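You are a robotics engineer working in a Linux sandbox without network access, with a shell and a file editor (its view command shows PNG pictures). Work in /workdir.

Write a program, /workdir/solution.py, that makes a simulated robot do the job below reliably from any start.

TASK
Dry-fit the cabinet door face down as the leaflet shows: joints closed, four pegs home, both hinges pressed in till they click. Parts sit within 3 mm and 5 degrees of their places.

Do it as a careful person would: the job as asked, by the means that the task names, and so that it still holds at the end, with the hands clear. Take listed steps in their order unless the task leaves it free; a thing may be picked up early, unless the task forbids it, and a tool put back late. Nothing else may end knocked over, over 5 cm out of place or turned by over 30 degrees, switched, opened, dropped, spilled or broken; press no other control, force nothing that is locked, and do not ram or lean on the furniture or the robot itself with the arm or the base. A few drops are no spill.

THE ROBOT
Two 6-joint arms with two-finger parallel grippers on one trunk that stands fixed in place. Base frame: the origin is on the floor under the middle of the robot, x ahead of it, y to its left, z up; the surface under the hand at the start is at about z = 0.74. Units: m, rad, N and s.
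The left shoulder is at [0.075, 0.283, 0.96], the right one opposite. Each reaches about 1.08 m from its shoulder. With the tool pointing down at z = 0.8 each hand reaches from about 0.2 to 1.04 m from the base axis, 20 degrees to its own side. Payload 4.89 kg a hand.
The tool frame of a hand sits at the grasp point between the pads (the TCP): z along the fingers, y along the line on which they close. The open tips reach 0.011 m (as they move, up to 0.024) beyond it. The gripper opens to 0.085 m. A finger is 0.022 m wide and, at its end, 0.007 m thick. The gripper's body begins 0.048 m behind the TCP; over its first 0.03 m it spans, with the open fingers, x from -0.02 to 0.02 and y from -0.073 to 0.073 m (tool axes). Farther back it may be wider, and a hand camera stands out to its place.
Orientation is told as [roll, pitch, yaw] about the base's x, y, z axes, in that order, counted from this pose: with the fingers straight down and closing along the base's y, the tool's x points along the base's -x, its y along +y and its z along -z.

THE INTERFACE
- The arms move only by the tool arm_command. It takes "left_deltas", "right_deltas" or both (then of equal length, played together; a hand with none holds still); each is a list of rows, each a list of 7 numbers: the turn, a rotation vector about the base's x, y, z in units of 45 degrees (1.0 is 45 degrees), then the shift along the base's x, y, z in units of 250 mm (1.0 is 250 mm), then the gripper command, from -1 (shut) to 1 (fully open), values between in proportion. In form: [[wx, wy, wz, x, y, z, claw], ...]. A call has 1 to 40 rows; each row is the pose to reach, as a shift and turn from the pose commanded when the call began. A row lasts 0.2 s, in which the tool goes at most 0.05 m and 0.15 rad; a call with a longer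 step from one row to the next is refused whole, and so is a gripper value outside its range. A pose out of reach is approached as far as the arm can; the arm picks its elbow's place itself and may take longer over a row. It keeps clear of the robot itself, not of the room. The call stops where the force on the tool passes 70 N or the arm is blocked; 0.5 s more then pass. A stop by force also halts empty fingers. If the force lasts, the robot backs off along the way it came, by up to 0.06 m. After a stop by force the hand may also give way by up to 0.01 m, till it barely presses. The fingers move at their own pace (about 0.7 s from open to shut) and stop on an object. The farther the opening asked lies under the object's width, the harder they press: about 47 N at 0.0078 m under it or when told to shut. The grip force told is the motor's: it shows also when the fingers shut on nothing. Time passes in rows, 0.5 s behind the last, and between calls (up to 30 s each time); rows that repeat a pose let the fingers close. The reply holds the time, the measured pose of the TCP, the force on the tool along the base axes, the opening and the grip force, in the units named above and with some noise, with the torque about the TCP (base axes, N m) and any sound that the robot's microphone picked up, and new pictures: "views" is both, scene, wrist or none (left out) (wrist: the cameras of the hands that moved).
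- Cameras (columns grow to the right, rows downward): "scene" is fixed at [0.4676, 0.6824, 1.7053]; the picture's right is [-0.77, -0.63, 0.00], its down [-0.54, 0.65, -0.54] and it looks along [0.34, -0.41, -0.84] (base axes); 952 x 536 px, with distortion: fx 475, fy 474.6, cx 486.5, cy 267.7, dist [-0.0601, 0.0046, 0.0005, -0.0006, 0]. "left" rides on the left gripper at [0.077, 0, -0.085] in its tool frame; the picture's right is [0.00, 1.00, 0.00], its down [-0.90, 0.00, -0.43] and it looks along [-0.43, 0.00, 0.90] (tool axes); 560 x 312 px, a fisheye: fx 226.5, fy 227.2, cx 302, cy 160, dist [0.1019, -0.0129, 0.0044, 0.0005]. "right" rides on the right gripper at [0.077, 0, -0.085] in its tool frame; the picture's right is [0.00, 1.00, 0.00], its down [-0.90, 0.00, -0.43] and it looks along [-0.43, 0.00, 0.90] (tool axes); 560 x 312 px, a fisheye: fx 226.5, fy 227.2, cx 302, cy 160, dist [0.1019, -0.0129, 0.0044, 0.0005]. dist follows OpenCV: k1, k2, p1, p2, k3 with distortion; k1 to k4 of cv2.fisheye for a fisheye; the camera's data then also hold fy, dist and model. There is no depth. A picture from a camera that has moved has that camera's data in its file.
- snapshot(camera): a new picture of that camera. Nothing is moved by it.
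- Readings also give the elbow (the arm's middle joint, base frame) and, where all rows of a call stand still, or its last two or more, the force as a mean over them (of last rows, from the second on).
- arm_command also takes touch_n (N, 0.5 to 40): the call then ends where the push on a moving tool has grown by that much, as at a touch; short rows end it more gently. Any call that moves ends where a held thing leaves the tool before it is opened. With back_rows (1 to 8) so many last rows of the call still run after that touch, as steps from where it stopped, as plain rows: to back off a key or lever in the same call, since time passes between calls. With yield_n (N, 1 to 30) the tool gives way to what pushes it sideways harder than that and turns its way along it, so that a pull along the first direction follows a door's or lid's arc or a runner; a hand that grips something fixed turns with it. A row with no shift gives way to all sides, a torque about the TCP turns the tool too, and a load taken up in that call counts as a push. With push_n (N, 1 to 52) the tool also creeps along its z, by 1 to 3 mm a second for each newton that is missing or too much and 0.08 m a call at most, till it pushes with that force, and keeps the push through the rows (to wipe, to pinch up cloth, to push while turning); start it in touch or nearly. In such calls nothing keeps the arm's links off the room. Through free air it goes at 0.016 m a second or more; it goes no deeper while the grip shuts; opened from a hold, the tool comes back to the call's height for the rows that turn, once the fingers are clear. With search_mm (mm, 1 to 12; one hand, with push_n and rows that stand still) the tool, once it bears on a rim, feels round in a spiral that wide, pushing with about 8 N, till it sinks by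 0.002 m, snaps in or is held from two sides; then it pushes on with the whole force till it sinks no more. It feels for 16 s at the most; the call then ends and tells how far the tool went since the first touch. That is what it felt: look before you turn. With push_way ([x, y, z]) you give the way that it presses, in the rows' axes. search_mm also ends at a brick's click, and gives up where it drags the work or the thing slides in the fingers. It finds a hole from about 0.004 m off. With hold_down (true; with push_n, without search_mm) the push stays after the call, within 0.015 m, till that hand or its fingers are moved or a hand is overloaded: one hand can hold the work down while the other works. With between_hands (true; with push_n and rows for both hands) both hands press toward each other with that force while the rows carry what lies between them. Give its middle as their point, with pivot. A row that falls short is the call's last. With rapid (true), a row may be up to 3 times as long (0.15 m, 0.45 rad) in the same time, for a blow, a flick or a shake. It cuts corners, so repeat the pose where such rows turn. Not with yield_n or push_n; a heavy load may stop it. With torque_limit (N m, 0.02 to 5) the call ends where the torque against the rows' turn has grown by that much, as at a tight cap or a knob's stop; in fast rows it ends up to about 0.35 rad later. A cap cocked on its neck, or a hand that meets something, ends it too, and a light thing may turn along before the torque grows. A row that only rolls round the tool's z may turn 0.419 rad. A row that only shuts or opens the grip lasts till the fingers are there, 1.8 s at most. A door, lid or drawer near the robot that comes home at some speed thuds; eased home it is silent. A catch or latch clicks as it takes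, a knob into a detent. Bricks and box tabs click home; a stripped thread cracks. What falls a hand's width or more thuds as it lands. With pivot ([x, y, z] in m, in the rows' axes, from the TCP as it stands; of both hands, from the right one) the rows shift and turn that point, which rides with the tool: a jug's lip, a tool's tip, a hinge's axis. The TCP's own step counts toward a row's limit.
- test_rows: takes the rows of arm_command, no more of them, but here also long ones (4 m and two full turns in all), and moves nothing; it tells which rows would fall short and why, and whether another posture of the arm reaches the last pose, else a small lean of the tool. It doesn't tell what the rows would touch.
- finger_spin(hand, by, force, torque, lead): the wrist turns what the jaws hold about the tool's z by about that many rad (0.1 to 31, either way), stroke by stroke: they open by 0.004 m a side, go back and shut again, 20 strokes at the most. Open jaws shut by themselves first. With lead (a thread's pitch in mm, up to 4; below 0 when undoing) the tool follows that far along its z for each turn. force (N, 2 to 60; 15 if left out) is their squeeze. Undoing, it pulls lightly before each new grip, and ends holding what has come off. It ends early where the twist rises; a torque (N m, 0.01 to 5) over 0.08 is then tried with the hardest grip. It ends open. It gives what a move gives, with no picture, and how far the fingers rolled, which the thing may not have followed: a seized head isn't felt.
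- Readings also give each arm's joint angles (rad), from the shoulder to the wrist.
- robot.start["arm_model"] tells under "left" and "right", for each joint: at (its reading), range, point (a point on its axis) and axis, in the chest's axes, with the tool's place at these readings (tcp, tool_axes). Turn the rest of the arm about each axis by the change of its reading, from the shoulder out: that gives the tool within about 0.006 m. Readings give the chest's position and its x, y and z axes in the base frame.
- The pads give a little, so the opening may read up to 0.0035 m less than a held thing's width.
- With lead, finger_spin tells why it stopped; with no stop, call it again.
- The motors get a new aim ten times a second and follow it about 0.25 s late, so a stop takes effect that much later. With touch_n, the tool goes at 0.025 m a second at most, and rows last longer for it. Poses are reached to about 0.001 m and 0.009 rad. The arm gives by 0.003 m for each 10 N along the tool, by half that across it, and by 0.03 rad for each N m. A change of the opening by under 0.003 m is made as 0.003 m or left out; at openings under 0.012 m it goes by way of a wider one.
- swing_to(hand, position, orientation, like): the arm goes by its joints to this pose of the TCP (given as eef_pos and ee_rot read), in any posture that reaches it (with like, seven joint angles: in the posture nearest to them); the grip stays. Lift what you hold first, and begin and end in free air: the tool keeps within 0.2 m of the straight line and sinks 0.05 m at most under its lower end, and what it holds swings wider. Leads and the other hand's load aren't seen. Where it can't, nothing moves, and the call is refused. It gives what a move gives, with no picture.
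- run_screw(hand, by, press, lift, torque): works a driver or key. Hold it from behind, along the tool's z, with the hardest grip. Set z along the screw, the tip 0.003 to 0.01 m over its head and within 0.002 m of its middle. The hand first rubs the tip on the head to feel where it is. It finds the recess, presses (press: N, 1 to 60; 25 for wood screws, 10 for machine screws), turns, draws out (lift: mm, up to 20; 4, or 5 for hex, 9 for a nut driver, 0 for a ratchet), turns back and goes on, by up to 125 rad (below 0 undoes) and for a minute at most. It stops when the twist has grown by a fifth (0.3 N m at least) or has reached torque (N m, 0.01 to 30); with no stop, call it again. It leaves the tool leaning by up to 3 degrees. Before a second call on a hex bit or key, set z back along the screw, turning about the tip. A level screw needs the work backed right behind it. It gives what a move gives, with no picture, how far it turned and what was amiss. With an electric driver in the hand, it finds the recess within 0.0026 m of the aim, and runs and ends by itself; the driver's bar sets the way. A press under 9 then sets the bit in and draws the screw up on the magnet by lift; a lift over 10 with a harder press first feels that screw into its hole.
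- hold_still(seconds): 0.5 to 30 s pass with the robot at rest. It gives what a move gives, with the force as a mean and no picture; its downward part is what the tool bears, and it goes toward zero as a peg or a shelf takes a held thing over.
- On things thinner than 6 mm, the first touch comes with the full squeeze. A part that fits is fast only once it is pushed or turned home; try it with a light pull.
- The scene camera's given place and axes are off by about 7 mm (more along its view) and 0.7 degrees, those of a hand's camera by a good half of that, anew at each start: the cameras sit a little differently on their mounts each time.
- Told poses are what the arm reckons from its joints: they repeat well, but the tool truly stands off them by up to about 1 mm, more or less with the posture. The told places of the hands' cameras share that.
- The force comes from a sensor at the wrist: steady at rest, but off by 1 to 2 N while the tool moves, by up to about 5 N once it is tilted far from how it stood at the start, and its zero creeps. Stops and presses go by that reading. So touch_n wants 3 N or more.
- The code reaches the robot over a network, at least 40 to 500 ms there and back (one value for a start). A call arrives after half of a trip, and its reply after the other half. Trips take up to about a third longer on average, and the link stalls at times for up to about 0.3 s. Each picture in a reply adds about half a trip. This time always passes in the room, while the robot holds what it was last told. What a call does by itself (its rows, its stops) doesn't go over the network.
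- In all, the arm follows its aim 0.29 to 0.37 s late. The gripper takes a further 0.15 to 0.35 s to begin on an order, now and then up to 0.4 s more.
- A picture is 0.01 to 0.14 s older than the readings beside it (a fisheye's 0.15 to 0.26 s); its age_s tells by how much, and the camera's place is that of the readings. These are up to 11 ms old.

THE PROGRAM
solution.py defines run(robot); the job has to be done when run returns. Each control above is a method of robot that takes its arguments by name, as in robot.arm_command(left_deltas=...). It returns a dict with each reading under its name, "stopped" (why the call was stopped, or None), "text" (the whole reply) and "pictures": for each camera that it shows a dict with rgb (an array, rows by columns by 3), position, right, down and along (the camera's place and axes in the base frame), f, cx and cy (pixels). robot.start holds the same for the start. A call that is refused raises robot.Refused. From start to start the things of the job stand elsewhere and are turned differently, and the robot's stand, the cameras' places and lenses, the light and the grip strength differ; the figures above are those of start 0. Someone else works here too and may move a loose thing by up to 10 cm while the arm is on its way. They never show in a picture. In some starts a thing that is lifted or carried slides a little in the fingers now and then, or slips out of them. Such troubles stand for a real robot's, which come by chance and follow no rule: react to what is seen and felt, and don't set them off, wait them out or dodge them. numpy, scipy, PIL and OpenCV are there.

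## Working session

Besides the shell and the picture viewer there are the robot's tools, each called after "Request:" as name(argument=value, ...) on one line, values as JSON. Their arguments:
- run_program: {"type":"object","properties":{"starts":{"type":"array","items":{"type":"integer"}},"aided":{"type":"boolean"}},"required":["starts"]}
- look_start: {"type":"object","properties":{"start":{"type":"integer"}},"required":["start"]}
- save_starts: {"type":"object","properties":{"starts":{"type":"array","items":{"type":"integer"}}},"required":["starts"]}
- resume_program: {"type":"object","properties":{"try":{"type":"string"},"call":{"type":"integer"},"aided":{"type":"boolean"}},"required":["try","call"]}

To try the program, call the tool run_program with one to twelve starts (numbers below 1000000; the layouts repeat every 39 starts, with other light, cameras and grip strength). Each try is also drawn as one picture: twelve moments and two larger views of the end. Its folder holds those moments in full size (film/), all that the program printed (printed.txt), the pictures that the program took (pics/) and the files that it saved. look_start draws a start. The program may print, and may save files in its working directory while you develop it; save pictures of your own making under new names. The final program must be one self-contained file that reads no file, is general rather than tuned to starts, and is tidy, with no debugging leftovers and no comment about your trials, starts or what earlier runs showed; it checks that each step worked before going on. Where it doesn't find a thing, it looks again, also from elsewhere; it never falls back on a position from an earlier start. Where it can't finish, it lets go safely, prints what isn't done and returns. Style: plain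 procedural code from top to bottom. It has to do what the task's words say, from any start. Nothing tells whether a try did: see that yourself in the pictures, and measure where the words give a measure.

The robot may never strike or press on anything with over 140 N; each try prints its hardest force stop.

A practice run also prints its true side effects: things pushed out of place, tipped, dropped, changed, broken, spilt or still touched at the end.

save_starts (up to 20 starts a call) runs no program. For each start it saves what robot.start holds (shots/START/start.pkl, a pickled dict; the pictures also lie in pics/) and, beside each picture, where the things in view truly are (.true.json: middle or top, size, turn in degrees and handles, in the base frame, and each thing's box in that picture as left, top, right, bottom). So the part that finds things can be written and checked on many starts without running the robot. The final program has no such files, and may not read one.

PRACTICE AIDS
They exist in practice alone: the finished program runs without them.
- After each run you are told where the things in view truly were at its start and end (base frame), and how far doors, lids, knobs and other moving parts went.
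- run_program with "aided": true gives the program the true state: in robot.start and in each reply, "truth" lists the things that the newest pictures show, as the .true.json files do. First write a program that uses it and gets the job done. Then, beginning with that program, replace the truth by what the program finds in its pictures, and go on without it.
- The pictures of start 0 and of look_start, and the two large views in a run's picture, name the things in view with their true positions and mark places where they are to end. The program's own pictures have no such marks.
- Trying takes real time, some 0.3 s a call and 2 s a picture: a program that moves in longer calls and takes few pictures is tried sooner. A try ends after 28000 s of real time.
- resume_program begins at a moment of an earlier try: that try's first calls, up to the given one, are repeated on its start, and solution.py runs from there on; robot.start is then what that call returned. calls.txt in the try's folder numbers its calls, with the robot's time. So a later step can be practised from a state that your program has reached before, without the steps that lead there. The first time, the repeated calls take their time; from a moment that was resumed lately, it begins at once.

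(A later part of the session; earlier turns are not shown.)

```bash
cd /workdir; cat src/c_room.py src/d_motion.py
```

```text
# ---------------------------------------------------------------- reach and free room

DOWN = np.diag([-1.0, 1, -1, 1])  # the tool's axes when it points straight down
CORNER, SHAPE = np.array([0.45, -0.7]), (400, 825)
LEVELS = TABLE + 0.0005 + np.r_[np.arange(0, 0.1, 0.004), np.arange(0.1, 0.31, 0.015)]


def backed(T, by):
    return T @ frame([0, 0, -by])


def posture(hand, tools):
    """For poses of the tool: the arm's stretch and heading, the last joint's angle, and
    points along the underside of the wrist's housing."""
    x, z = tools[..., :3, 0], tools[..., :3, 2]
    wrist = tools[..., :3, 3] - 0.242 * z
    out = wrist - [0.06, 0.42 * SIDE[hand], 0.96]
    swerve = np.arcsin(np.minimum(1, 0.134 / np.hypot(out[..., 0], out[..., 1])))
    heading = np.arctan2(out[..., 1], out[..., 0]) + SIDE[hand] * swerve
    across = np.stack([-np.sin(heading), np.cos(heading), 0 * heading], -1)
    link = unit(np.cross(z, across))
    arm = out - 0.1 * link
    stretch = np.sqrt(dot(arm, arm) - dot(arm, across) ** 2)
    roll = np.arctan2(dot(np.cross(link, x), z), -dot(x, link))
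    housing = [wrist - 0.1 * link - 0.06 * Z + SIDE[hand] * s * across for s in (-0.05, 0, 0.05, 0.1, 0.15, 0.2)]
    return stretch, heading, roll, np.stack(housing, -2)


def hand_points(opening):
    """Points on the fingers, the camera and the wrist, in the tool's frame."""
    inner, tip = opening / 2, fingertip(max(0, opening - 0.012))
    fingers = [(0.011, inner, tip), (0.011, inner + 0.008, tip), (0.011, inner + 0.012, tip - 0.018),
               (0.011, inner + 0.017, tip - 0.036), (0.019, inner + 0.032, tip - 0.044), (0.02, 0.07, -0.06)]
    points = [(s * x, t * y, z) for x, y, z in fingers for s in (-1, 0, 1) for t in (-1, 1)]
    points += [(x, y, z) for x in (0.06, 0.095) for y in (-0.025, 0, 0.025) for z in (-0.078, -0.12)]
    for radius, z in ((0.042, -0.08), (0.048, -0.13), (0.062, -0.19), (0.066, -0.25)):
        points += [(radius * np.cos(a), radius * np.sin(a), z) for a in np.arange(12) * 30 * DEG]
    return np.array(points)


def floor(points):
    """The height of the board or the table under the points."""
    x, y, _ = np.moveaxis(apply(inverse(state["place"]), points), -1, 0)
    table = np.where((x > -0.33) & (abs(y) < 0.6), TABLE, 0)
    return np.where((x > -0.3) & (x < 0.05) & (abs(y) < 0.44), BOARD, table)


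def fixtures():
    """The fence, the leaflet that leans back behind it, and the pegs' holder, as posed boxes."""
    fence = (0.025, -0.156, -0.02), (0.045, 0.156, -0.005)
    steps = [((0.064 + 0.008 * k, -0.212, -0.03), (0.27, 0.212, -0.012 + 0.0165 * k)) for k in range(17)]
    holder = (-0.0175, -0.019, -0.02), (0.0175, 0.019, HOLDER_DEPTH - 0.02)
    return ([(state["place"], fence)] + [(state["leaflet"], box) for box in steps]
            + [(T, holder) for T in state["holder"]])


def room_map(without=None, more=()):
    """For each level and cell, the distance across to the nearest thing that stands higher."""
    boxes = [(part["pose"], box) for part in parts if part is not without for box in BOXES[part["kind"]]]
    solids = [apply(T, lattice(*box, 1)) for T, box in boxes + fixtures() + list(more)]
    top = np.zeros(SHAPE, np.float32)
    for corners in sorted(solids, key=lambda c: c[:, 2].max()):
        cells = np.rint((corners[:, :2] - CORNER) / CELL).astype(np.int32)
        cv2.fillConvexPoly(top, cv2.convexHull(cells[:, ::-1].copy()), corners[:, 2].max())
    return CELL * np.array([cv2.distanceTransform(np.uint8(top < z), cv2.DIST_L2, 3) for z in LEVELS])


def clearance(room, points):
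    """The least distance of each set of points from the things in the room."""
    cell = np.clip(np.rint((points[..., :2] - CORNER) / CELL).astype(int), 0, np.subtract(SHAPE, 1))
    level = np.maximum(0, np.searchsorted(LEVELS, points[..., 2]) - 1)
    return room[level, cell[..., 0], cell[..., 1]].min(-1)


def strain(hand, tools, room, points):
    """How awkward poses of the tool are: 0 if free and easy, infinite if blocked or out of reach."""
    stretch, _, roll, housing = posture(hand, tools)
    points = np.concatenate([apply_all(tools, points), housing], -2)
    gap = clearance(room, points)
    above = ((points[..., 2] - floor(points)).min(-1) > 0.0005) & (tools[..., 2, 2] < -0.55)
    cost = (np.maximum(0, 0.014 - gap) / 0.006) ** 2 + (np.maximum(0, stretch - 0.76) / 0.035) ** 2
    return np.where((gap > 0) & above & (stretch < 0.803) & (abs(roll) < 2.85), cost, np.inf)


# ---------------------------------------------------------------- moving the arms

def tool(hand):
    return frame(readings[hand + "_eef_pos"], *readings[hand + "_ee_rot"][::-1]) @ DOWN


def force(hand):
    return np.array(readings[hand + "_contact_force"])


def miss(hand, goal):
    """How far the tool is from a pose, a turn counted on a lever of 0.1 m."""
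    off = inverse(goal) @ tool(hand)
    return max(np.linalg.norm(off[:3, 3]), 0.1 * np.linalg.norm(turn_vector(off[:3, :3])))


def between(hand, start, goal, step=0.045):
    """Poses from start to goal; the tool turns about the vertical the way that the wrist allows."""
    ends = []
    for T in (start, goal):
        lean = unit(np.cross(-Z, T[:3, 2])) * np.arccos(np.clip(-T[2, 2], -1, 1))
        x, heading = -turn(-lean) @ T[:3, 0], posture(hand, T)[1]
        ends.append(np.r_[T[:3, 3], lean[:2], heading + wrap(np.arctan2(x[1], x[0]) - heading)])
    way = ends[1] - ends[0]
    count = int(max(np.linalg.norm(way[:3]) / step, np.linalg.norm(way[3:]) / 0.13)) + 1
    return [turned(frame(s[:3], s[5]) @ DOWN, [s[3], s[4], 0]) for s in np.linspace(*ends, count + 1)[1:]]


def follow(hand, poses, **options):
    """Lead the tool through the poses. Tells whether it was stopped on the way."""
    claw = 2 * state[hand] / 0.085 - 1
    while poses:
        start = aims[hand]
        turns = [turn_vector(T[:3, :3] @ start[:3, :3].T) for T in poses[:40]]
        count = next((i for i, t in enumerate(turns) if np.linalg.norm(t) > 2.5), len(turns))
        rows = [[*t / (45 * DEG), *(T[:3, 3] - start[:3, 3]) / 0.25, claw] for t, T in zip(turns[:count], poses)]
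        reply = state["robot"].arm_command(**{hand + "_deltas": rows}, **options)
        readings.update(reply)
        state["sounds"] += str(reply.get("heard", ""))
        aims[hand] = tool(hand) if reply["stopped"] else poses[count - 1]
        trace(hand, reply, len(rows), options)  # DBG
        if "left the tool" in str(reply["stopped"]):
            state["held"] = None
            raise Trouble("a part slipped out of the %s hand" % hand)
        if reply["stopped"]:
            return True
        poses = poses[count:]
    return False


def move(hand, goal, step=0.045, **options):
    return follow(hand, between(hand, aims[hand], goal, step), **options)


def nudge(hand, shift, step=0.045, **options):
    return move(hand, shifted(aims[hand], shift), step, **options)


def line_up(hand, goal, point):
    """Correct the tool's pose till a point that it holds (tool axes) is where it would be at goal."""
    for _ in range(3):
        twist = turn_vector(goal[:3, :3] @ tool(hand)[:3, :3].T)
        twist *= abs(twist) > 0.0055  # the wrist turns in steps of half a degree
        off = apply(goal, point) - apply(turned(tool(hand), twist), point)
        log("line up", (off * 1000).round(1), (twist * 1000).round())  # DBG
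        if twist.any() or np.linalg.norm(off) > 0.0004:
            move(hand, shifted(turned(aims[hand], twist), 0.7 * off))
        else:
            break


def grip(hand, opening):
    state[hand] = opening
    follow(hand, [aims[hand]] * 2)


def sweep(hand, stops):
    """Go through free air by way of some poses, and come to rest at the last."""
    poses = [T for a, b in zip([aims[hand]] + stops, stops) if not np.allclose(a, b) for T in between(hand, a, b)]
    if follow(hand, poses + [stops[-1]] * 2):
        raise Trouble("the %s hand was stopped on its way" % hand)
    if miss(hand, stops[-1]) > 0.0015:
        aims[hand] = tool(hand)
        move(hand, stops[-1])
    if miss(hand, stops[-1]) > 0.004:
        aims[hand] = tool(hand)
        raise Trouble("the %s hand did not get where it was sent" % hand)


def fly(hand, goal):
    """Rise above everything on the table and go straight to a pose up there."""
    sweep(hand, [shifted(aims[hand], max(0, 0.98 - aims[hand][2, 3]) * Z), goal])


def park(hand):
    fly(hand, frame([0.52, 0.55 * SIDE[hand], 1.06]) @ DOWN)


def use(hand):
    """Get the other hand out of the way."""
    if state["working"] not in (hand, None):
        park(state["working"])
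    state["working"] = hand


def travel(hand, goal, load=None):
    """Bring the tool to a pose in free air by the lowest way that keeps clear of everything."""
    use(hand)
    start, room = aims[hand], room_map(load)
    points = hand_points(max(state[hand], readings[hand + "_width"]))
    if load:
        points = np.vstack([points, apply(inverse(load["grasp"]), body(load["kind"]))])
    routes = []
    for lift in (0, 0.02, 0.045, 0.08, 0.14):
        for pull in (0, 0.07, 0.16):
            height = min(max(start[2, 3], goal[2, 3]), 0.86) + lift
            ups = [shifted(T, max(0, height - T[2, 3]) * Z) for T in (start, goal)]
            stops = [start, ups[0], shifted(ups[0], -pull * X), shifted(ups[1], -pull * X), ups[1], goal]
            legs = [(a, b) for a, b in zip(stops, stops[1:]) if not np.allclose(a, b)] or [(goal, goal)]
            path = np.array([start] + [T for a, b in legs for T in between(hand, a, b, 0.015)])
            stretch, _, roll, housing = posture(hand, path)
            swept = np.concatenate([apply_all(path, points), housing], -2)
            across = swept[path[:, 2, 3] > height - 0.001] - 0.008 * Z
            gap = clearance(room, across).min() if across[..., 2].min() > BOARD else 0
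            cost = 200 * max(0, 0.015 - gap) + 2 * (clearance(room, swept).min() <= 0) + 3 * lift + pull
            routes.append((cost + 100 * max(0, stretch.max() - 0.805) + 5 * (abs(roll).max() > 3), stops[1:]))
        if min(cost for cost, _ in routes) < 3 * lift + 0.1:
            break
    cost, stops = min(routes, key=lambda route: route[0])
    if cost > 0.7: log("awkward travel", hand, start[:3, 3], goal[:3, 3], round(cost, 2))  # DBG
    sweep(hand, stops)


def picture(hand):
    shot = state["robot"].snapshot(camera=hand)["pictures"][hand]
    keep(hand, shot)  # DBG
    return make_view(hand, shot, tool(hand), readings[hand + "_width"])
```

```bash
cd /workdir; cat src/e_plan.py src/f_find.py
```

```text
# ---------------------------------------------------------------- choosing grasps and ways

GIRTH = dict.fromkeys(WOOD, (0.05, 0, 0)) | {"hinge": (0.0125, 0.018, 0), "peg": (0.008, 0.008, 0.04)}
HALF_TURN, QUARTER_TURN = frame(yaw=np.pi), frame(yaw=np.pi / 2)


def width(kind, grasp):
    """How much of a part lies between the pads."""
    return abs(grasp[:3, 1]) @ GIRTH[kind]


def opening_for(kind, grasp):
    return width(kind, grasp) + 0.013


def pinch(opening, x, lowest, pitch, roll=0):
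    """The tool, closing along y, with its fingertips at x and their lower corner at a height."""
    pitch, roll = pitch * DEG, roll * DEG
    T = frame([x, 0, lowest + 0.011 * abs(np.sin(pitch))], 0, pitch, roll) @ DOWN
    return backed(T, fingertip(opening))


def make_grasps(kind):
    """The poses of the tool on a part of this kind, and what speaks against each."""
    lying = inverse(REST[kind][0])
    if kind in WOOD:
        depths = ((0.0098, 0), (0.0075, 0.7)) if kind == "plank" else ((0.015, 0), (0.012, 0.5))
        options = [(QUARTER_TURN @ pinch(0.05, x, -depth, pitch), cost + abs(x) * 30 + abs(pitch) / 30)
                   for x in (0, -0.02, 0.02, -0.04, 0.04) for pitch in (0, -20, 20) for depth, cost in depths]
    elif kind == "hinge":
        options = [(pinch(0.018, 0.004 - 0.012 * np.sin(pitch * DEG), -0.02, pitch), cost)
                   for pitch, cost in ((-25, 0), (-33, 0.4), (-40, 1), (25, 0.3))]
        for lying, z in ((lying, 0), (inverse(REST[kind][2]), -0.0015)):  # with its back up, or its front
            options += [(lying @ pinch(0.018, -0.003 - 0.00027 * pitch, z + lowest, pitch), abs(pitch) / 100)
                        for pitch, lowest in ((-52, 0.0033), (-20, 0.006), (0, 0.007), (15, 0.007), (30, 0.006))]
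            options += [(lying @ pinch(0.018, -0.005, z + lowest, pitch, roll), cost + abs(roll) / 6)
                        for pitch, lowest, cost in ((0, 0.0105, 0.4), (-12, 0.0105, 0.4), (0, 0.0125, 1.5))
                        for roll in (0, -10, 10, -20, 20)]
        for side in (-1, 1):  # on its side
            options += [(frame([0.0034, 0, 0], side * yaw * DEG) @ pinch(0.0125, x, lowest, pitch), 2)
                        for yaw, x, lowest, pitch in ((90, 0, -0.02, -53), (90, 0.004, -0.008, -99),
                                                      (70, 0.006, -0.008, -99), (110, 0.006, -0.008, -99))]
    else:
        options = [(pinch(0.008, -0.009 * np.sin(pitch * DEG), 0.005, pitch), (pitch / 25) ** 2)
                   for pitch in (0, -10, -20, -28, -35, -42)]
        options += [(lying @ pinch(0.008, -0.007, 0.001, -45), 3.5)]
        options += [(lying @ pinch(0.008, x, 0.001, pitch), 20 * abs(x) + abs(pitch) / 15)
                    for x in (0, -0.012, -0.022) for pitch in (0, -15, 15)]
        options += [(lying @ QUARTER_TURN @ pinch(0.04, x, 0.001, pitch), 2 + 100 * abs(x))
                    for x, pitch in ((0, 0), (0.008, 0), (-0.008, 0), (0.009, -20))]
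    options += [(T @ HALF_TURN, cost) for T, cost in options]
    return np.array([T for T, _ in options]), np.array([cost for _, cost in options])


GRASPS = {kind: make_grasps(kind) for kind in COUNT}


def likes(kind, pose):
    """The poses in which a part looks and fits the same as in this one."""
    if kind == "peg" and lean_of(pose) > 1:
        return [pose, pose @ frame(roll=np.pi)]
    count = {"plank": 2, "peg": 24}.get(kind, 1)
    return [pose @ frame(yaw=2 * np.pi * k / count) for k in range(count)]


def grasp_costs(kind, poses, room):
    """The cost of taking or leaving a part, for each of its poses, each hand and each grasp."""
    grasps, costs = GRASPS[kind]
    tools = np.array(poses)[:, None] @ grasps
    points = np.array([hand_points(opening_for(kind, grasp)) for grasp in grasps])
    stages = (tools, backed(tools, 0.03), backed(tools, 0.09), shifted(tools, 0.04 * Z))
    return costs + np.stack([np.max([strain(hand, T, room, points) for T in stages], axis=0)
                             + 0.3 * posture(hand, tools)[0] for hand in SIDE], axis=1)


def free_spots(part, room):
    """Poses in which a part would stand, or lie as it does now, level and clear of the rest,
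    and the cost of each."""
    kind = part["kind"]
    rests = [rest for rest in REST[kind] if lean_of(rest) < 1 or rest is nearest_rest(kind, part["pose"])]
    spots = lattice((-0.28, -0.56, 0), (0.02, 0.56, 0), 0.017)[::2]
    spots = apply(state["place"], spots)
    spots[:, 2] = floor(spots)
    turns = np.array([frame(yaw=a * DEG) @ rest for a in range(0, 360, 30) for rest in rests])
    poses = np.array([frame(spot) for spot in spots])[:, None] @ turns
    points = apply_all(poses, body(kind))
    level = np.all([floor(points + by) == spots[:, 2, None, None]
                    for by in lattice((-0.004, -0.004, 0), (0.004, 0.004, 0), 1)[::2]], axis=(0, -1))
    gap = clearance(room, points)
    usable = np.argwhere(level & (gap > 0.016))
    chosen = tuple(np.random.default_rng(0).permutation(usable)[:500].T)
    return poses[chosen], (np.maximum(0, 0.04 - gap[chosen]) / 0.02) ** 2


def plan(part, targets, extra=0, relays=True):
    """The cheapest way to bring a part to one of the targets, directly or with stops on free
    spots. Gives the cost, and of the first leg the hand, the grasp, where the part is taken,
    where it is left, and whether that is the target."""
    kind, room = part["kind"], room_map(part)
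    sources = likes(kind, part["pose"])
    taking = grasp_costs(kind, sources, room)
    distance = np.linalg.norm(np.array(targets)[:, :3, 3] - part["pose"][:3, 3], axis=1)
    leaving = grasp_costs(kind, targets, room) + (extra + distance)[:, None, None]
    leaving += np.where((np.array(targets)[:, None] @ GRASPS[kind][0])[:, None, :, 2, 2] > -0.69, np.inf, 0)
    ends = list(targets)
    if relays and (taking.min(0) + leaving.min(0)).min() > 3:
        spots, cost = free_spots(part, room)
        stopping = grasp_costs(kind, spots, room)
        onward = (stopping + leaving.min(0)).min((1, 2)) + cost + 1.5
        twice = (stopping + (stopping + onward[:, None, None]).min(0)).min((1, 2)) + cost + 1.5
        leaving = np.vstack([leaving, stopping + np.minimum(onward, twice)[:, None, None]])
        ends += list(spots)
    total = taking.min(0) + leaving.min(0)
    h, g = np.unravel_index(total.argmin(), total.shape)
    end = leaving[:, h, g].argmin()
    return {"cost": total[h, g], "hand": list(SIDE)[h], "grasp": GRASPS[kind][0][g],
            "from": sources[taking[:, h, g].argmin()], "to": ends[end], "last": end < len(targets)}


# ---------------------------------------------------------------- looking for the parts

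AREA = (0.53, -0.62), (1.17, 0.86)
ENOUGH = {"hinge stile": 0.6, "plain stile": 0.7, "rail": 0.7, "plank": 0.8, "hinge": 0.6, "peg": 0.6}


def of_kind(kind, placed):
    return [part for part in parts if part["kind"] == kind and part["placed"] == placed]


def overview():
    """Pictures of the whole table, each time from a little elsewhere."""
    swing = (0, 1, -1)[state["overviews"] % 3]
    state["overviews"] += 1
    views = []
    for hand, lanes in (("left", (0.66, 0.43, 0.19)), ("right", (-0.06, -0.25, -0.44))):
        use(hand)
        state[hand] = 0.085
        for x, y in [(0.66, y) for y in lanes] + [(0.82, y) for y in lanes[::-1]]:
            fly(hand, frame([x, y + 0.04 * swing, 1.02], 20 * DEG * swing, -5 * DEG * (x > 0.7)) @ DOWN)
            views.append(picture(hand))
    return views


def view_of(hand, point, yaw=0, distance=0.2):
    """A picture of a point from above, or from as nearly above as the hand can get."""
    inward = unit(([0.06, 0.42 * SIDE[hand], 0] - point) * [1, 1, 0])
    poses, costs = [], []
    for pitch in (0, -10, -20, -30):
        for pull in np.arange(0, 0.3, 0.02):
            T = frame(point + pull * inward, yaw * DEG, pitch * DEG) @ DOWN
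            poses.append(T @ frame(distance * np.array([0.43, 0, -0.9]) - [0.077, 0, -0.085]))
            costs.append(pull / 0.03 - pitch / 20)
    state[hand] = 0.085
    costs += strain(hand, np.array(poses), room_map(), hand_points(0.085))
    travel(hand, poses[costs.argmin()])
    return picture(hand)


def find_leaflet(views):
    """Where the sheet stands behind the fence, by its white margins."""
    y, up = np.meshgrid(np.arange(-0.12, 0.12, CELL), np.linspace(0.006, 0.06, 7))
    score = 0
    for view in views:
        for side in (-1, 1):
            white = []
            for out in (0.205, 0.215):
                pixels = project(view, apply(state["place"], np.dstack([0.069 + up / 2, y + side * out, up - 0.028])))
                rgb = sample(view["image"], pixels) + 8
                white.append(np.where(sample(view["room"], pixels) > 3, rgb[..., 2] / rgb[..., 0], np.nan))
            score = score + np.nan_to_num(np.clip(white[0] - white[1], -0.15, 0.15)).sum(0)
    return state["place"] @ frame(y[0, np.convolve(score, np.ones(5), "same").argmax()] * Y)


def find_door():
    """Find the hinge stile at the fence, and set both hand cameras right by it."""
    views = overview()
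    places = spot(["hinge stile"], views, *AREA)["hinge stile"]
    if not len(places):
        raise Trouble("the hinge stile is not to be seen")
    x, y, yaw = places[0]
    state["place"] = frame([x, y, BOARD + 0.019], wrap(2 * yaw) / 2)
    state["leaflet"] = find_leaflet(views)
    for hand in ("right", "left"):
        own = [view_of(hand, state["place"][:3, 3], yaw, distance)
               for yaw, distance in ((70, 0.26), (0, 0.26), (0, 0.18), (-70, 0.26))]
        own.append(view_of(hand, state["place"][:3, 3], -120 * SIDE[hand], 0.26))
        own += [view for view in views if view["hand"] == hand]
        stile = {"kind": "hinge stile", "pose": state["place"], "placed": True}
        told = mounts[hand]
        fit([stile], own, (12, 8, 8, 5, 5, 3, 2, 1.5), give=1e-5, calibrate=True)
        fit([stile, {"kind": "pads", "pose": np.eye(4)}], own, give=1e-5, calibrate=True)
        log("calibrated", hand, stile["pose"][:3, 3], agreement(stile, own), (inverse(told) @ mounts[hand])[:3, 3])  # DBG
        if agreement(stile, own)[0] < ENOUGH["hinge stile"]:
            mounts[hand] = told
            raise Trouble("the hinge stile is not to be seen clearly")
    state["place"] = stile["pose"]
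    state["leaflet"] = find_leaflet(views)
    log("leaflet", offset_mm(state["place"], state["leaflet"]))  # DBG
    parts.append(dict(stile, home=True, place=np.eye(4)))
    survey(views)


def taken(kind, points):
    """Whether points of a part of this kind would lie in one that is known, or on the leaflet."""
    x, y, _ = apply(inverse(state["leaflet"]), np.mean(points, axis=0))
    rivals = [part for part in parts if part["kind"] == kind or (part["kind"] in WOOD and kind != "hinge")]
    return (x > 0.055 and abs(y) < 0.215) or any(inside(part, points, 0.001).mean() > 0.15 for part in rivals)


def identify(views):
    """Find all parts that are not yet placed."""
    parts[:] = [part for part in parts if part["placed"]]
    wanted = [kind for kind in COUNT if len(of_kind(kind, True)) < COUNT[kind]]
    shapes = {"hinge": ["hinge", "standing hinge"], "peg": ["peg", "lying peg"]}
    places = spot([shape for kind in wanted if kind != "peg" for shape in shapes.get(kind, [kind])], views, *AREA)
    if "peg" in wanted:
        places |= spot(["lying peg"], views, *AREA, BOARD + 0.006)
        places["peg"] = [(*T[:2, 3], 0) for T in state["holder"]]
        places["peg"] += list(spot_pegs(views, *apply(state["place"], [(-0.29, -0.6, 0), (0.04, 0.6, 0)])[:, :2]))
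    for kind in wanted:
        missing, found = COUNT[kind] - len(of_kind(kind, True)), []
        for shape in shapes.get(kind, [kind]):
            height = BOARD + (0.023 if shape == "lying peg" else 0.01)
            free = [place for place in places[shape] if not taken(kind, [(*place[:2], height)])]
            found += [recognise(kind, guesses(shape, *place), views)
                      for place in free[:50 if shape == "peg" else missing + 3]]
        found.sort(key=lambda part: 0.15 * doubts(part) - part["score"])
        log("candidates", kind, [round(part["score"], 2) for part in found[:7]])  # DBG
        for part in found:
            if part["score"] > ENOUGH[kind] and len(of_kind(kind, False)) < missing:
                if not taken(kind, apply(part["pose"], body(kind) * 0.6)):
                    if kind == "rail" and groove_evidence(part, views) < 0:
                        part["pose"] = part["pose"] @ HALF_TURN
                    parts.append(part)
                    log("found", describe(part))  # DBG


def doubts(part):
    """How often a close look has not shown such a part at this place."""
    return sum(kind == part["kind"] and np.linalg.norm(at - part["pose"][:3, 3]) < 0.015 for kind, at in state["missed"])


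def survey(views=()):
    """Find the loose parts afresh, looking again from elsewhere while any is missing."""
    views = list(views) or overview()
    for looks_left in (2, 1, 0):
        identify(views)
        if len(parts) == sum(COUNT.values()) or not looks_left:
            break
        views = overview() + views[:12]
    holes = [frame(peg["pose"][:3, 3], yaw_of(state["place"])) for peg in of_kind("peg", False)
             if peg["sunk"] and peg["score"] > 0.72]
    state["holder"] = max(holes, state["holder"], key=len)


def confirm(part, views):
    """Measure a loose part anew in close views. Tells whether it lay as it was thought to."""
    kind, before = part["kind"], part["pose"]
    poses = [before]
    if kind == "hinge" and lean_of(before) > 1:  # from afar, it may seem to lie on another side
        poses += guesses(kind, *before[:2, 3], np.arctan2(-before[1, 2], -before[0, 2]))
    found = recognise(kind, poses, views)
    if found["score"] < ENOUGH[kind] + 0.12:
        shifts = lattice((-0.008, -0.008, 0), (0.008, 0.008, 0), 0.009)[::2] * (2 if kind in WOOD else 0.7)
        found = recognise(kind, poses + [shifted(before, by) for by in shifts], views)
    log("confirm", kind, round(found["score"], 2), describe(found), "moved", offset_mm(before, found.get("pose", before)))  # DBG
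    if found["score"] < ENOUGH[kind]:
        state["missed"].append((kind, before[:3, 3]))
        raise Trouble("a %s is not where it was" % kind)
    part["pose"] = found["pose"]
    if kind == "rail": log("groove", groove_evidence(part, views))  # DBG
    if kind == "rail" and groove_evidence(part, views) < -0.05:
        part["pose"] = part["pose"] @ HALF_TURN
    return np.linalg.norm(apply(part["pose"], body(kind)) - apply(before, body(kind)), axis=1).max() < 0.008


def remeasure(part, views):
    """Measure a part of the door anew in close views."""
    before, best = part["pose"], (0, part["pose"])
    for reaches in ((4, 3, 2, 1.5), (10, 6, 4, 2, 1.5), (18, 12, 8, 5, 3, 2, 1.5)):
        part["pose"] = before
        fit([part], views, reaches, give=1e-5)
        share, count = agreement(part, views)
        log("remeasure", part["kind"], round(share, 2), count, "moved", offset_mm(before, part["pose"]))  # DBG
        if share > best[0] + 0.03 and count > 20:
            best = share, part["pose"]
        if best[0] > 0.88:
            break
    part["pose"] = best[1] if best[0] > 0.6 else before
    if best[0] <= 0.6:
        raise Trouble("the %s is not where it was" % part["kind"])
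```

```bash
cd /workdir; cat src/g_handle.py src/z_run.py
```

```text
# ---------------------------------------------------------------- taking and leaving parts

ZONE = (-0.275, -0.16, -0.03), (0.03, 0.16, 0.03)  # what the assembly needs, from the door's place


def check_hold(hand, part):
    off = readings[hand + "_width"] - width(part["kind"], part["grasp"])
    if abs(off) > (0.006 if part["kind"] == "hinge" else 0.0035):
        raise Trouble("the %s hand does not hold the %s" % (hand, part["kind"]))


def close_on(hand, part, grasp):
    """Come down on a part that has just been measured, and grip it."""
    goal = part["pose"] @ grasp
    state[hand] = opening_for(part["kind"], grasp)
    if miss(hand, backed(goal, 0.09)) > 0.012:
        travel(hand, backed(goal, 0.07))
    move(hand, backed(goal, 0.028), 0.03)
    if move(hand, goal, 0.004, touch_n=7):
        raise Trouble("a finger met something beside the %s" % part["kind"])
    grip(hand, 0)
    off = inverse(goal) @ tool(hand)  # the jaws set the part right only across their pads
    part["grasp"] = grasp @ frame(off[:3, 3] * [1, 0, 1], 0, turn_vector(off[:3, :3])[1])
    check_hold(hand, part)


def take(part, leg):
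    """Look at a part closely and lift it, unless it lies otherwise than was planned for."""
    hand, part["pose"] = leg["hand"], leg["from"]
    log("take", describe(part), hand, "cost", round(leg["cost"], 1), "tool", describe_tool(leg["from"] @ leg["grasp"]), "->", describe_tool(leg["to"] @ leg["grasp"]), leg["last"])  # DBG
    state[hand] = opening_for(part["kind"], leg["grasp"])
    above, room, views = backed(part["pose"] @ leg["grasp"], 0.09), room_map(), []
    sides = np.array([[above @ frame(side * by * Y) for by in (0.125, 0.1, 0.075, 0.05)] for side in (-1, 1)])
    costs = strain(hand, sides, room, hand_points(state[hand])) + [0, 0.5, 1.5, 3]
    for side in costs.min(1).argsort()[:1 if part["kind"] in WOOD else 2]:
        if np.isfinite(costs[side].min()):
            travel(hand, sides[side, costs[side].argmin()])
            views.append(picture(hand))
    travel(hand, above)
    views.append(picture(hand))
    if not confirm(part, views):
        return False
    close_on(hand, part, leg["grasp"])
    state["held"] = part
    nudge(hand, 0.03 * Z, 0.015)
    check_hold(hand, part)
    return True


def let_go(hand):
    if miss(hand, aims[hand]) > 0.0015:  # stop pressing first
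        move(hand, tool(hand), 0.01)
    grip(hand, min(0.085, readings[hand + "_width"] + 0.011))
    state["held"] = None
    move(hand, backed(aims[hand], 0.07), 0.025)


def lower(hand, part, pose):
    """Carry a part over a pose and ease it down. Tells whether it got there."""
    goal = pose @ part["grasp"]
    travel(hand, shifted(goal, 0.025 * Z), part)
    if part["kind"] not in WOOD: picture(hand)  # DBG
    check_hold(hand, part)
    move(hand, goal, 0.003, touch_n=5)
    check_hold(hand, part)
    return tool(hand)[2, 3] < goal[2, 3] + (0.014 if part["kind"] == "hinge" else 0.008)


def bring(part, targets, extra=0, but_last=False):
    """Bring a part to one of the targets; with but_last, give the last leg instead of going it."""
    for other in list(parts):
        higher = middle(other)[2] > middle(part)[2] + 0.001
        if higher and not other["placed"] and inside(part, apply(other["pose"], body(other["kind"])), 0.004).any():
            put_aside(other)
    for _ in range(6):
        leg = plan(part, targets, extra)
        if not np.isfinite(leg["cost"]):
            raise Trouble("there is no way to move the %s" % part["kind"])
        if leg["last"] and but_last:
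            return leg
        if take(part, leg):
            if not lower(leg["hand"], part, leg["to"]):
                raise Trouble("something lies where the %s is to go" % part["kind"])
            part["pose"] = leg["to"]
            let_go(leg["hand"])
            if leg["last"]:
                return leg
    raise Trouble("the %s does not get to its place" % part["kind"])


def middle(part):
    return apply(part["pose"], body(part["kind"])).mean(0)


def put_aside(part):
    spots, costs = free_spots(part, room_map(part, [(state["place"], ZONE)]))
    if not len(spots):
        raise Trouble("there is no room to put the %s aside" % part["kind"])
    bring(part, spots, costs)


def clear(box, but):
    """Put aside what lies in a box, the part that is easiest to get at first."""
    while lying_in(box, but):
        put_aside(min(lying_in(box, but), key=awkwardness))


def awkwardness(part):
    return grasp_costs(part["kind"], [part["pose"]], room_map(part)).min()


def lying_in(box, but):
    """The loose parts, but for one, that reach into a box given from the door's place."""
    def reaches_in(part):
        q = apply(inverse(state["place"]) @ part["pose"], body(part["kind"]))
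        return ((q > box[0]) & (q < box[1])).all(1).any()
    return [part for part in parts if part is not but and not part["placed"] and reaches_in(part)]


def recover():
    """Put back what a hand still holds, and get the hand free."""
    hand, part = state["working"], state["held"]
    if part and readings[hand + "_width"] > 0.004:
        try:
            nudge(hand, 0.02 * Z, 0.015)
            lower(hand, part, part["pose"])
        except Trouble:
            nudge(hand, -0.15 * Z, 0.004, touch_n=5)
    if hand:
        let_go(hand)


# ---------------------------------------------------------------- the job

FITS = {"hinge stile": find_door, "rail": fit_rail, "plank": fit_plank,
        "plain stile": fit_plain_stile, "peg": fit_peg, "hinge": fit_hinge}
MOST_TROUBLES = 14


def fit_all(kind):
    """Fit the parts of one kind, and see that each is home before the next."""
    while True:
        checkpoint(kind)  # DBG
        for part in of_kind(kind, True):
            if not part["home"]:
                (close_joint if kind in WOOD else press_on_top)(part)
        if len(of_kind(kind, True)) == COUNT[kind]:
            return
        FITS[kind]()


def run(robot):
    robot = slippery(robot)  # DBG
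    readings.update(robot.start)
    aims.update({hand: tool(hand) for hand in SIDE})
    state.update(robot=robot, left=0.085, right=0.085, working="right", held=None, holder=[], missed=[], overviews=0, sounds="")
    restore()  # DBG
    steps = ["hinge stile", "rail", "plank", "plain stile", "door", "peg", "hinge", "door"]
    steps = steps[state.get("step", 0):]  # DBG
    troubles, lost = 0, False
    while steps and troubles <= MOST_TROUBLES:
        state["step"] = 8 - len(steps) + (len(steps) > 1 and steps[0] == "door" and steps[1] == "hinge")  # DBG
        try:
            if lost and parts:
                survey()
            lost = False
            if steps[0] == "door":
                straighten_door()
            else:
                fit_all(steps[0])
            steps.pop(0)
        except (Trouble, robot.Refused) as trouble:
            print("Setback:", trouble)
            log("TROUBLE", trouble)  # DBG
            troubles, lost = troubles + 1, True
            if steps[0] in ("peg", "hinge"):
                steps.insert(0, "door")
            if troubles > MAX_TROUBLES: troubles = 99  # DBG
            try:
                recover()
            except (Trouble, robot.Refused):
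                grip(state["working"], 0.085)
    try:
        park(state["working"])
    except (Trouble, robot.Refused) as trouble:
        print("Setback:", trouble)
    if steps:
        print("Not done:", ", ".join(dict.fromkeys(steps)))
```

```bash
cd /workdir; cat src/h_steps.py
```

```text
# ---------------------------------------------------------------- the frame and the planks

RAIL_X, RAIL_Y, PLAIN_X = -0.101, 0.125, -0.202  # places in the door, from the hinge stile
PLANK_Z = -0.0004


def give_up(what):
    print("Not done:", what)


def hinge_stile():
    return of_kind("hinge stile", True)[0]


def door():
    return hinge_stile()["pose"]


def door_views(hand, points, distance=0.2):
    return [view_of(hand, apply(door(), [x, y, 0]), distance=distance) for x, y in points]


def along_door(T, by):
    return shifted(T, state["place"][:3, :3] @ by)


def ahead(hand, goal):
    """How far the tool still has to go towards the fence to be at a pose."""
    return (goal[:3, 3] - tool(hand)[:3, 3]) @ state["place"][:3, 0]


def loose(kind):
    if not of_kind(kind, False):
        raise Trouble("no %s is to be seen" % kind)
    return of_kind(kind, False)


def handier(pose):
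    """The hand that reaches a pose of the tool more easily."""
    return min(SIDE, key=lambda hand: posture(hand, pose)[0] - 0.04 * (hand == state["working"]))


def dip(hand, pose, opening):
    """Bring empty fingers down to a pose beside a part."""
    state[hand] = opening
    travel(hand, shifted(pose, 0.03 * Z))
    if move(hand, pose, 0.004, touch_n=7):
        raise Trouble("a finger met something beside the door")


def free_end(rail):
    return apply(rail["pose"], [0, 0.09 * np.sign(rail["place"][1, 3]), 0])


def mouth():
    """The door's frame as the free ends of the two rails give it."""
    rails = of_kind("rail", True)
    yaw = np.mean([yaw_of(rail["pose"] @ inverse(rail["place"])) for rail in rails])
    return frame(np.mean([free_end(rail) for rail in rails], axis=0), yaw) @ frame([0.09 - RAIL_X, 0, 0])


def square_rails(hand):
    """Where the rails are not parallel, swing them right by their free tenons. Tells whether they were."""
    rails = of_kind("rail", True)
    apart = np.linalg.norm(free_end(rails[0]) - free_end(rails[1]))
    log("rail ends apart", round(apart * 1000, 1), [(apply(inverse(door()), free_end(r)) * 1000).round(1) for r in rails])  # DBG
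    if abs(apart - 2 * RAIL_Y) < 0.001:
        return True
    for rail in rails:
        y = rail["place"][1, 3]
        if abs(apply(inverse(door()), free_end(rail))[1] - y) > 0.0005:
            pose = door() @ frame([RAIL_X - 0.093, y, fingertip(0.03) - 0.015]) @ DOWN
            dip(hand, pose, 0.042)
            line_up(hand, pose, np.zeros(3))
            grip(hand, 0.028)
            let_go(hand)
    return False


def upright_grasp(part, poses):
    """The hand and the upright grasp in the middle that do best for all these poses of a part."""
    costs = grasp_costs(part["kind"], poses, room_map(part))[0]
    grasps = GRASPS[part["kind"]][0]
    stretch = np.array([posture(hand, poses[-1] @ grasps)[0] for hand in SIDE])
    costs = costs + 100 * np.maximum(0, stretch - 0.77) + 20 * (abs(grasps[:, 1, 3]) > 0.001)
    h, g = np.unravel_index(costs.argmin(), costs.shape)
    return list(SIDE)[h], grasps[g]


def advance(hand, goal, step):
    """Go on towards the fence till the tool is abreast of a pose, or gets no farther."""
    for _ in range(4):
        before = ahead(hand, goal)
        stopped = move(hand, along_door(aims[hand], [before, 0, 0]), step, touch_n=5)
        if not stopped or before - ahead(hand, goal) < 0.001 or ahead(hand, goal) < 0.0015:
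            break


def slide_in(hand, part, grasp, home, entry, short):
    """Grip a part that lies behind its joint and slide it in till it is short of home by so
    much. It enters the joint at the distance entry from home."""
    close_on(hand, part, grasp)
    goal, behind = home @ part["grasp"], part["pose"] @ part["grasp"]
    front = home[:3, 3] + (0.1 if part["kind"] == "rail" else 0.025) * state["place"][:3, 0]
    lift = 0 if part["kind"] == "plank" else 0.0004
    for sideways, up in ((0, 0), (0, -0.0005), (0.0007, 0), (-0.0007, 0), (0, 0.0006), (0.0015, 0), (-0.0015, 0)):
        end = along_door(goal, [0, sideways, lift + up])
        start = along_door(end, [-entry - 0.004, 0, 0])
        nudge(hand, (start[2, 3] - aims[hand][2, 3]) * Z, 0.004)
        if move(hand, start, 0.004, touch_n=7):
            move(hand, start, 0.002, touch_n=7)
        line_up(hand, start, apply(inverse(goal), front))
        check_hold(hand, part)
        advance(hand, along_door(end, [0.01 - entry, 0, 0]), 0.0008)
        log("slid", part["kind"], sideways, up, "in by", round((entry - ahead(hand, goal)) * 1000, 1), "F", force(hand))  # DBG
        if ahead(hand, goal) < entry - 0.007:
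            part.update(pose=along_door(home, [-entry, 0, 0]), placed=True, home=False)
            if entry - short > 0.03:
                advance(hand, along_door(end, [-short, 0, 0]), 0.003)
            elif short <= 0:
                advance(hand, along_door(end, [-short, 0, 0]), 0.001)
            part["pose"] = along_door(home, [-ahead(hand, goal), 0, 0])
            log("slid on, left", round(ahead(hand, goal) * 1000, 1), "F", force(hand))  # DBG
            return let_go(hand)
        move(hand, along_door(aims[hand], [ahead(hand, start), 0, 0]), 0.003)
    move(hand, behind, 0.004, touch_n=6)
    raise Trouble("the %s does not enter its joint" % part["kind"])


def astray(part):
    """How far the two ends of a wooden part are from their places, in the door's axes."""
    ends = [(0, s * WOOD[part["kind"]][0], 0) for s in (-1, 1)]
    return apply(inverse(state["place"]) @ part["pose"], ends) - apply(part["place"], ends)


def push(part, firmly):
    """Push a part that has entered its joint home with the flanks of the fingers."""
    opening, rear = (0.012, 0.104) if part["kind"] == "rail" else (0.085, 0.025)
    home = state["place"] @ frame(astray(part)[:, 1].mean() * Y) @ part["place"]
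    behind = frame([-rear - 0.011, 0, fingertip(opening) - 0.011]) @ DOWN
    now, goal = (frame(T[:3, 3], yaw_of(state["place"])) @ behind for T in (part["pose"], home))
    hand = handier(goal)
    dip(hand, along_door(now, [-0.006, 0, 0]), opening)
    if not move(hand, along_door(goal, [-0.003, 0, 0]), 0.002, touch_n=firmly):
        move(hand, along_door(goal, [0.004, 0, 0]), 0.0005, touch_n=firmly)
    log("pushed", part["kind"], "left", offset_mm(goal, tool(hand)), "F", force(hand))  # DBG
    part["pose"] = along_door(home, [-max(0, ahead(hand, goal)), 0, 0])
    back = along_door(aims[hand], [-0.005, 0, 0])
    follow(hand, [back, back, shifted(back, 0.025 * Z), shifted(back, 0.05 * Z)])


def close_joint(part):
    """Look whether a wooden part is home, and push it on while it is not."""
    x, y = part["place"][:2, 3]
    points = [(x - 0.04, 0.5 * y), (-0.05, 0.9 * y)] if y else [(x + 0.02, -0.06), (x + 0.02, 0.06)]
    if not y and x < -0.12:
        points.append((-0.04, 0))
    ends = [(0, s * WOOD[part["kind"]][0], 0) for s in (-1, 1)]
    for firmly in (5, 6.5, 8, None):
        views = door_views(state["working"], points)
        remeasure(hinge_stile(), views)
        remeasure(part, views)
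        gaps = apply(part["place"], ends) - apply(inverse(door()) @ part["pose"], ends)
        log("gap", part["kind"], (gaps[:, :2].T * 1000).round(1).tolist(), "door", offset_mm(state["place"], door()))  # DBG
        if abs(gaps[:, 0]).max() < (0.0012 if firmly else 0.002):
            part["home"] = True
            return
        if firmly:
            push(part, firmly)
    raise Trouble("the joint of the %s does not close" % part["kind"])


def fit_rail():
    lanes = {side: ((-0.265, side * RAIL_Y - 0.05, -0.03), (0, side * RAIL_Y + 0.05, 0.03)) for side in (-1, 1)}
    for rail in of_kind("rail", True):
        del lanes[np.sign(rail["place"][1, 3])]
    places = {side: frame([RAIL_X, side * RAIL_Y, 0], side * 90 * DEG) for side in lanes}
    stages = {side: along_door(door() @ places[side], [-0.042, 0, 0]) for side in lanes}
    rail, side = min(((rail, side) for rail in loose("rail") for side in lanes),
                     key=lambda c: len(lying_in(lanes[c[1]], c[0])) + np.linalg.norm(middle(c[0]) - stages[c[1]][:3, 3]))
    rail["place"] = places[side]
    clear(lanes[side], rail)
    for _ in range(3):
        bring(rail, [stages[side]])
        hand, grasp = upright_grasp(rail, [rail["pose"], door() @ rail["place"]])
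        views = door_views(hand, [(-0.05, 0.11 * side), (-0.13, 0.01 * side)])
        remeasure(hinge_stile(), views)
        if confirm(rail, views):
            return slide_in(hand, rail, grasp, door() @ rail["place"], 0.028, -0.001)
    raise Trouble("the rail does not stay where it is laid")


def fit_across(kind, place, stage_x, entry, short):
    """Fit a plank between the rails or the plain stile onto them."""
    part = min(loose(kind), key=lambda part: len(lying_in(ZONE, part)) + np.linalg.norm(middle(part) - door()[:3, 3]))
    part["place"] = place
    clear(ZONE, part)
    stage = flat(door() @ frame([stage_x, 0, 0], yaw_of(place)), BOARD + WOOD[kind][2])
    for _ in range(3):
        bring(part, likes(kind, stage))
        part["pose"] = stage
        hand, grasp = upright_grasp(part, [stage, along_door(door() @ place, [-short, 0, 0])])
        for tries_left in (2, 1, 0):
            views = door_views(hand, [(-0.18, -0.07), (-0.18, 0.07)])
            for rail in of_kind("rail", True):
                remeasure(rail, views)
            staged = confirm(part, views)
            if not staged or not tries_left or square_rails(hand):
                break
        if staged:
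            slide_in(hand, part, grasp, mouth() @ place, entry, short)
            return push(part, 4)
    raise Trouble("the %s does not stay where it is laid" % kind)


def fit_plank():
    x = -0.05 * (len(of_kind("plank", True)) + 1)
    fit_across("plank", frame([x, 0, PLANK_Z]), -0.24, x - PLAIN_X, 0.018)


def fit_plain_stile():
    fit_across("plain stile", frame([PLAIN_X, 0, 0], np.pi), -0.25, 0.028, 0.016)


def straighten_door():
    """Look whether the door has crept, and push it back to the fence and, by a rail, along it."""
    stiles = [hinge_stile()] + of_kind("plain stile", True)
    for tries_left in (4, 3, 2, 1, 0):
        views = door_views(state["working"], [(-0.04, -0.07), (-0.17, 0), (-0.04, 0.07)])
        for stile in stiles:
            remeasure(stile, views)
        offs = np.array([astray(stile) for stile in stiles])
        along = offs[..., 1].mean(1)
        off = max(along, key=abs)
        log("door off", (offs[..., :2].T * 1000).round(1).tolist())  # DBG
        if offs[..., 0].min() > -0.001 and abs(off) < 0.0016:
            return
        if tries_left and abs(off) >= 0.0016:
            side = np.sign(off)
            x = RAIL_X + np.clip(30 * side * (along[0] - along[1]), -0.06, 0.06)
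            clear(((x - 0.05, side * 0.19 - 0.04, -0.03), (x + 0.05, side * 0.19 + 0.04, 0.03)), None)
            goal = state["place"] @ frame([x, side * 0.1565, fingertip(0) - 0.011]) @ DOWN
            hand = handier(goal)
            dip(hand, along_door(goal, [0, off + side * 0.008, 0]), 0)
            move(hand, along_door(goal, [0, -0.0004 * side * (4 - tries_left), 0]), 0.0008, touch_n=8)
            back = along_door(aims[hand], [0, side * 0.005, 0])
            follow(hand, [back, back, shifted(back, 0.025 * Z), shifted(back, 0.05 * Z)])
        elif tries_left:
            clear(((-0.28, -0.09, -0.03), (-0.2, 0.09, 0.03)), None)
            push(stiles[1], 9 - tries_left)
    if abs(offs).max() > 0.0025:
        give_up("the door is not back in its place")


# ---------------------------------------------------------------- pegs and hinges

TRIES = [(0, 0), (0, 0), (1, 0), (-1, 0), (0, 1), (0, -1), (2, 0), (-2, 0), (1, 1), (-1, -1), (1, -1), (-1, 1)]


def fetch_for(part, stile, place):
    """Measure a hole of a stile, take the part for it, and hold it over the hole."""
    kind = part["kind"]
    for tries_left in (3, 2, 1, 0):
        leg = bring(part, likes(kind, stile["pose"] @ place), but_last=True)
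        hand, seat = leg["hand"], inverse(stile["pose"]) @ leg["to"]
        x, y, _ = apply(inverse(door()) @ stile["pose"], place[:3, 3])
        remeasure(stile, door_views(hand, [(x, 0.3 * y), (x, y)], 0.18))
        if tries_left == 3 and astray(stile)[:, 0].min() < -0.0015:
            straighten_door()
        elif take(part, leg):
            part.update(stile=stile, place=seat)
            travel(hand, shifted(stile["pose"] @ seat @ part["grasp"], 0.035 * Z), part)
            return hand
    raise Trouble("the %s does not stay where it is" % kind)


def look_at_load(hand, part):
    """Measure where an upright part sits in the fingers."""
    check_hold(hand, part)
    view, pose = picture(hand), tool(hand) @ inverse(part["grasp"])
    seen = dict(part, pose=pose, sunk=0)
    fit([seen], [view], (6, 3, 2, 1.5), give=1e-5)
    share, count = agreement(seen, [view])
    by, across = (seen["pose"] - pose)[:3, 3], tool(hand)[:3, 1]
    if unit(camera(view)[:3, 3] - pose[:3, 3])[2] < 0.5:  # from so low, height and distance look alike
        by = across * (by @ across)
    log("in hand", part["kind"], round(share, 2), count, (by @ tool(hand)[:3, :3] * 1000).round(1))  # DBG
    if share > 0.65 and count > 5:
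        part["grasp"] = inverse(shifted(pose, by - across * np.clip(by @ across, -0.0004, 0.0004))) @ tool(hand)


def height_over(hand, goal):
    return tool(hand)[2, 3] - goal[2, 3]


def enter(hand, part, depth):
    """Lower a held part into its hole of this depth. Where it meets the rim, lift it and try anew."""
    home = part["stile"]["pose"] @ part["place"]
    tip = apply(inverse(home), apply(part["stile"]["pose"], part["place"][:3, 3] * [1, 1, 0]) - depth * Z)
    for x, y in TRIES:
        if not x and not y:
            look_at_load(hand, part)
        goal = along_door(home, [0.0012 * x, 0.0012 * y, 0]) @ part["grasp"]
        over = shifted(goal, (depth + 0.004) * Z)
        if not move(hand, over, 0.004, touch_n=6):
            line_up(hand, over, apply(inverse(part["grasp"]), tip))
            nudge(hand, -0.01 * Z, 0.0008, touch_n=5)
        log("entered", part["kind"], x, y, round((depth - height_over(hand, goal)) * 1000, 1), "F", force(hand))  # DBG
        press(hand, 10, lambda: height_over(hand, goal) < depth - 0.004)
        check_hold(hand, part)
        early = height_over(hand, goal) - depth
        if early < -0.003:
            part.update(pose=home, placed=True, home=False)
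            state["held"] = None
            return goal
        if early > 0.0005:  # it hangs lower in the fingers than it did
            part["grasp"] = shifted(part["grasp"], early * Z)
        move(hand, shifted(tool(hand), 0.008 * Z), 0.004)
    raise Trouble("the hole for the %s is not to be found" % part["kind"])


def press(hand, most, done):
    """Press straight down step by step, till done says so or the force is at its most."""
    for _ in range(16):
        if done() or force(hand)[2] > most:
            break
        step = np.clip(0.0005 * (most - force(hand)[2]), 0.002, 0.005)
        if nudge(hand, np.r_[0.0001 * force(hand)[:2], -step], 0.002):
            break
        log("press", tool(hand)[:3, 3], "F", force(hand), state["sounds"])  # DBG


def clicked():
    return "snap" in state["sounds"] or "click" in state["sounds"]


def seat(hand, part, goal, most):
    """Press a hinge till it clicks, or a peg till the tool is at goal, and let go."""
    if part["kind"] == "hinge":
        press(hand, most, clicked)
        part["home"] = clicked()
    else:
        press(hand, 13, lambda: False)
        press(hand, most, lambda: height_over(hand, goal) < 0.0005)
        part["home"] = -0.002 < height_over(hand, goal) < (0.0018 if most > 13 else 0.0007)
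    log(part["kind"], "at", offset_mm(goal, tool(hand)), part["home"])  # DBG
    let_go(hand)
    picture(hand)  # DBG


def press_on_top(part):
    """Press a peg or a hinge that is in its hole, but not home, with the shut fingers."""
    top = apply(part["pose"], [0, 0, 0.02] if part["kind"] == "peg" else [0.0035, 0, 0.039])
    poses, costs = [], []
    for pitch in (0, -10, -20, -30):
        for yaw in (0, -30, 30):
            corner = [0.011 * (pitch < 0), 0, fingertip(0)]
            poses.append(frame(top, yaw * DEG, pitch * DEG) @ DOWN @ frame(-np.array(corner)))
            costs.append(-pitch / 10)
    costs = [costs + strain(hand, np.array(poses), room_map(part), hand_points(0)) for hand in SIDE]
    h, best = np.unravel_index(np.argmin(costs), np.shape(costs))
    hand, goal = list(SIDE)[h], poses[best]
    state[hand] = 0
    travel(hand, shifted(goal, 0.025 * Z))
    if not move(hand, shifted(goal, -0.005 * Z), 0.0015, touch_n=5):
        parts.remove(part)
        raise Trouble("the %s is not in its hole" % part["kind"])
    seat(hand, part, goal, 56)
    if not part["home"]:
        give_up("a %s is not home" % part["kind"])
        part["home"] = True


def fit_peg():
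    holes = [(stile, frame([-0.013, y, 0.004])) for stile in [hinge_stile()] + of_kind("plain stile", True)
             for y in (-RAIL_Y, RAIL_Y)]
    stile, place = next((stile, place) for stile, place in holes if not any(
        inside(peg, apply(stile["pose"], place[:3, 3]), 0.01) for peg in of_kind("peg", True)))
    peg = min(loose("peg"), key=lambda peg: plan(peg, likes("peg", stile["pose"] @ place), relays=False)["cost"])
    hand = fetch_for(peg, stile, place)
    seat(hand, peg, enter(hand, peg, 0.016), 13)


def fit_hinge():
    taken_y = [hinge["place"][1, 3] for hinge in of_kind("hinge", True)]
    place = frame([0.0025, -taken_y[0] if taken_y else -0.07, 0.027])
    hinge = min(loose("hinge"), key=awkwardness)
    hand = fetch_for(hinge, hinge_stile(), place)
    state["sounds"] = ""
    seat(hand, hinge, enter(hand, hinge, 0.012), 56)
```

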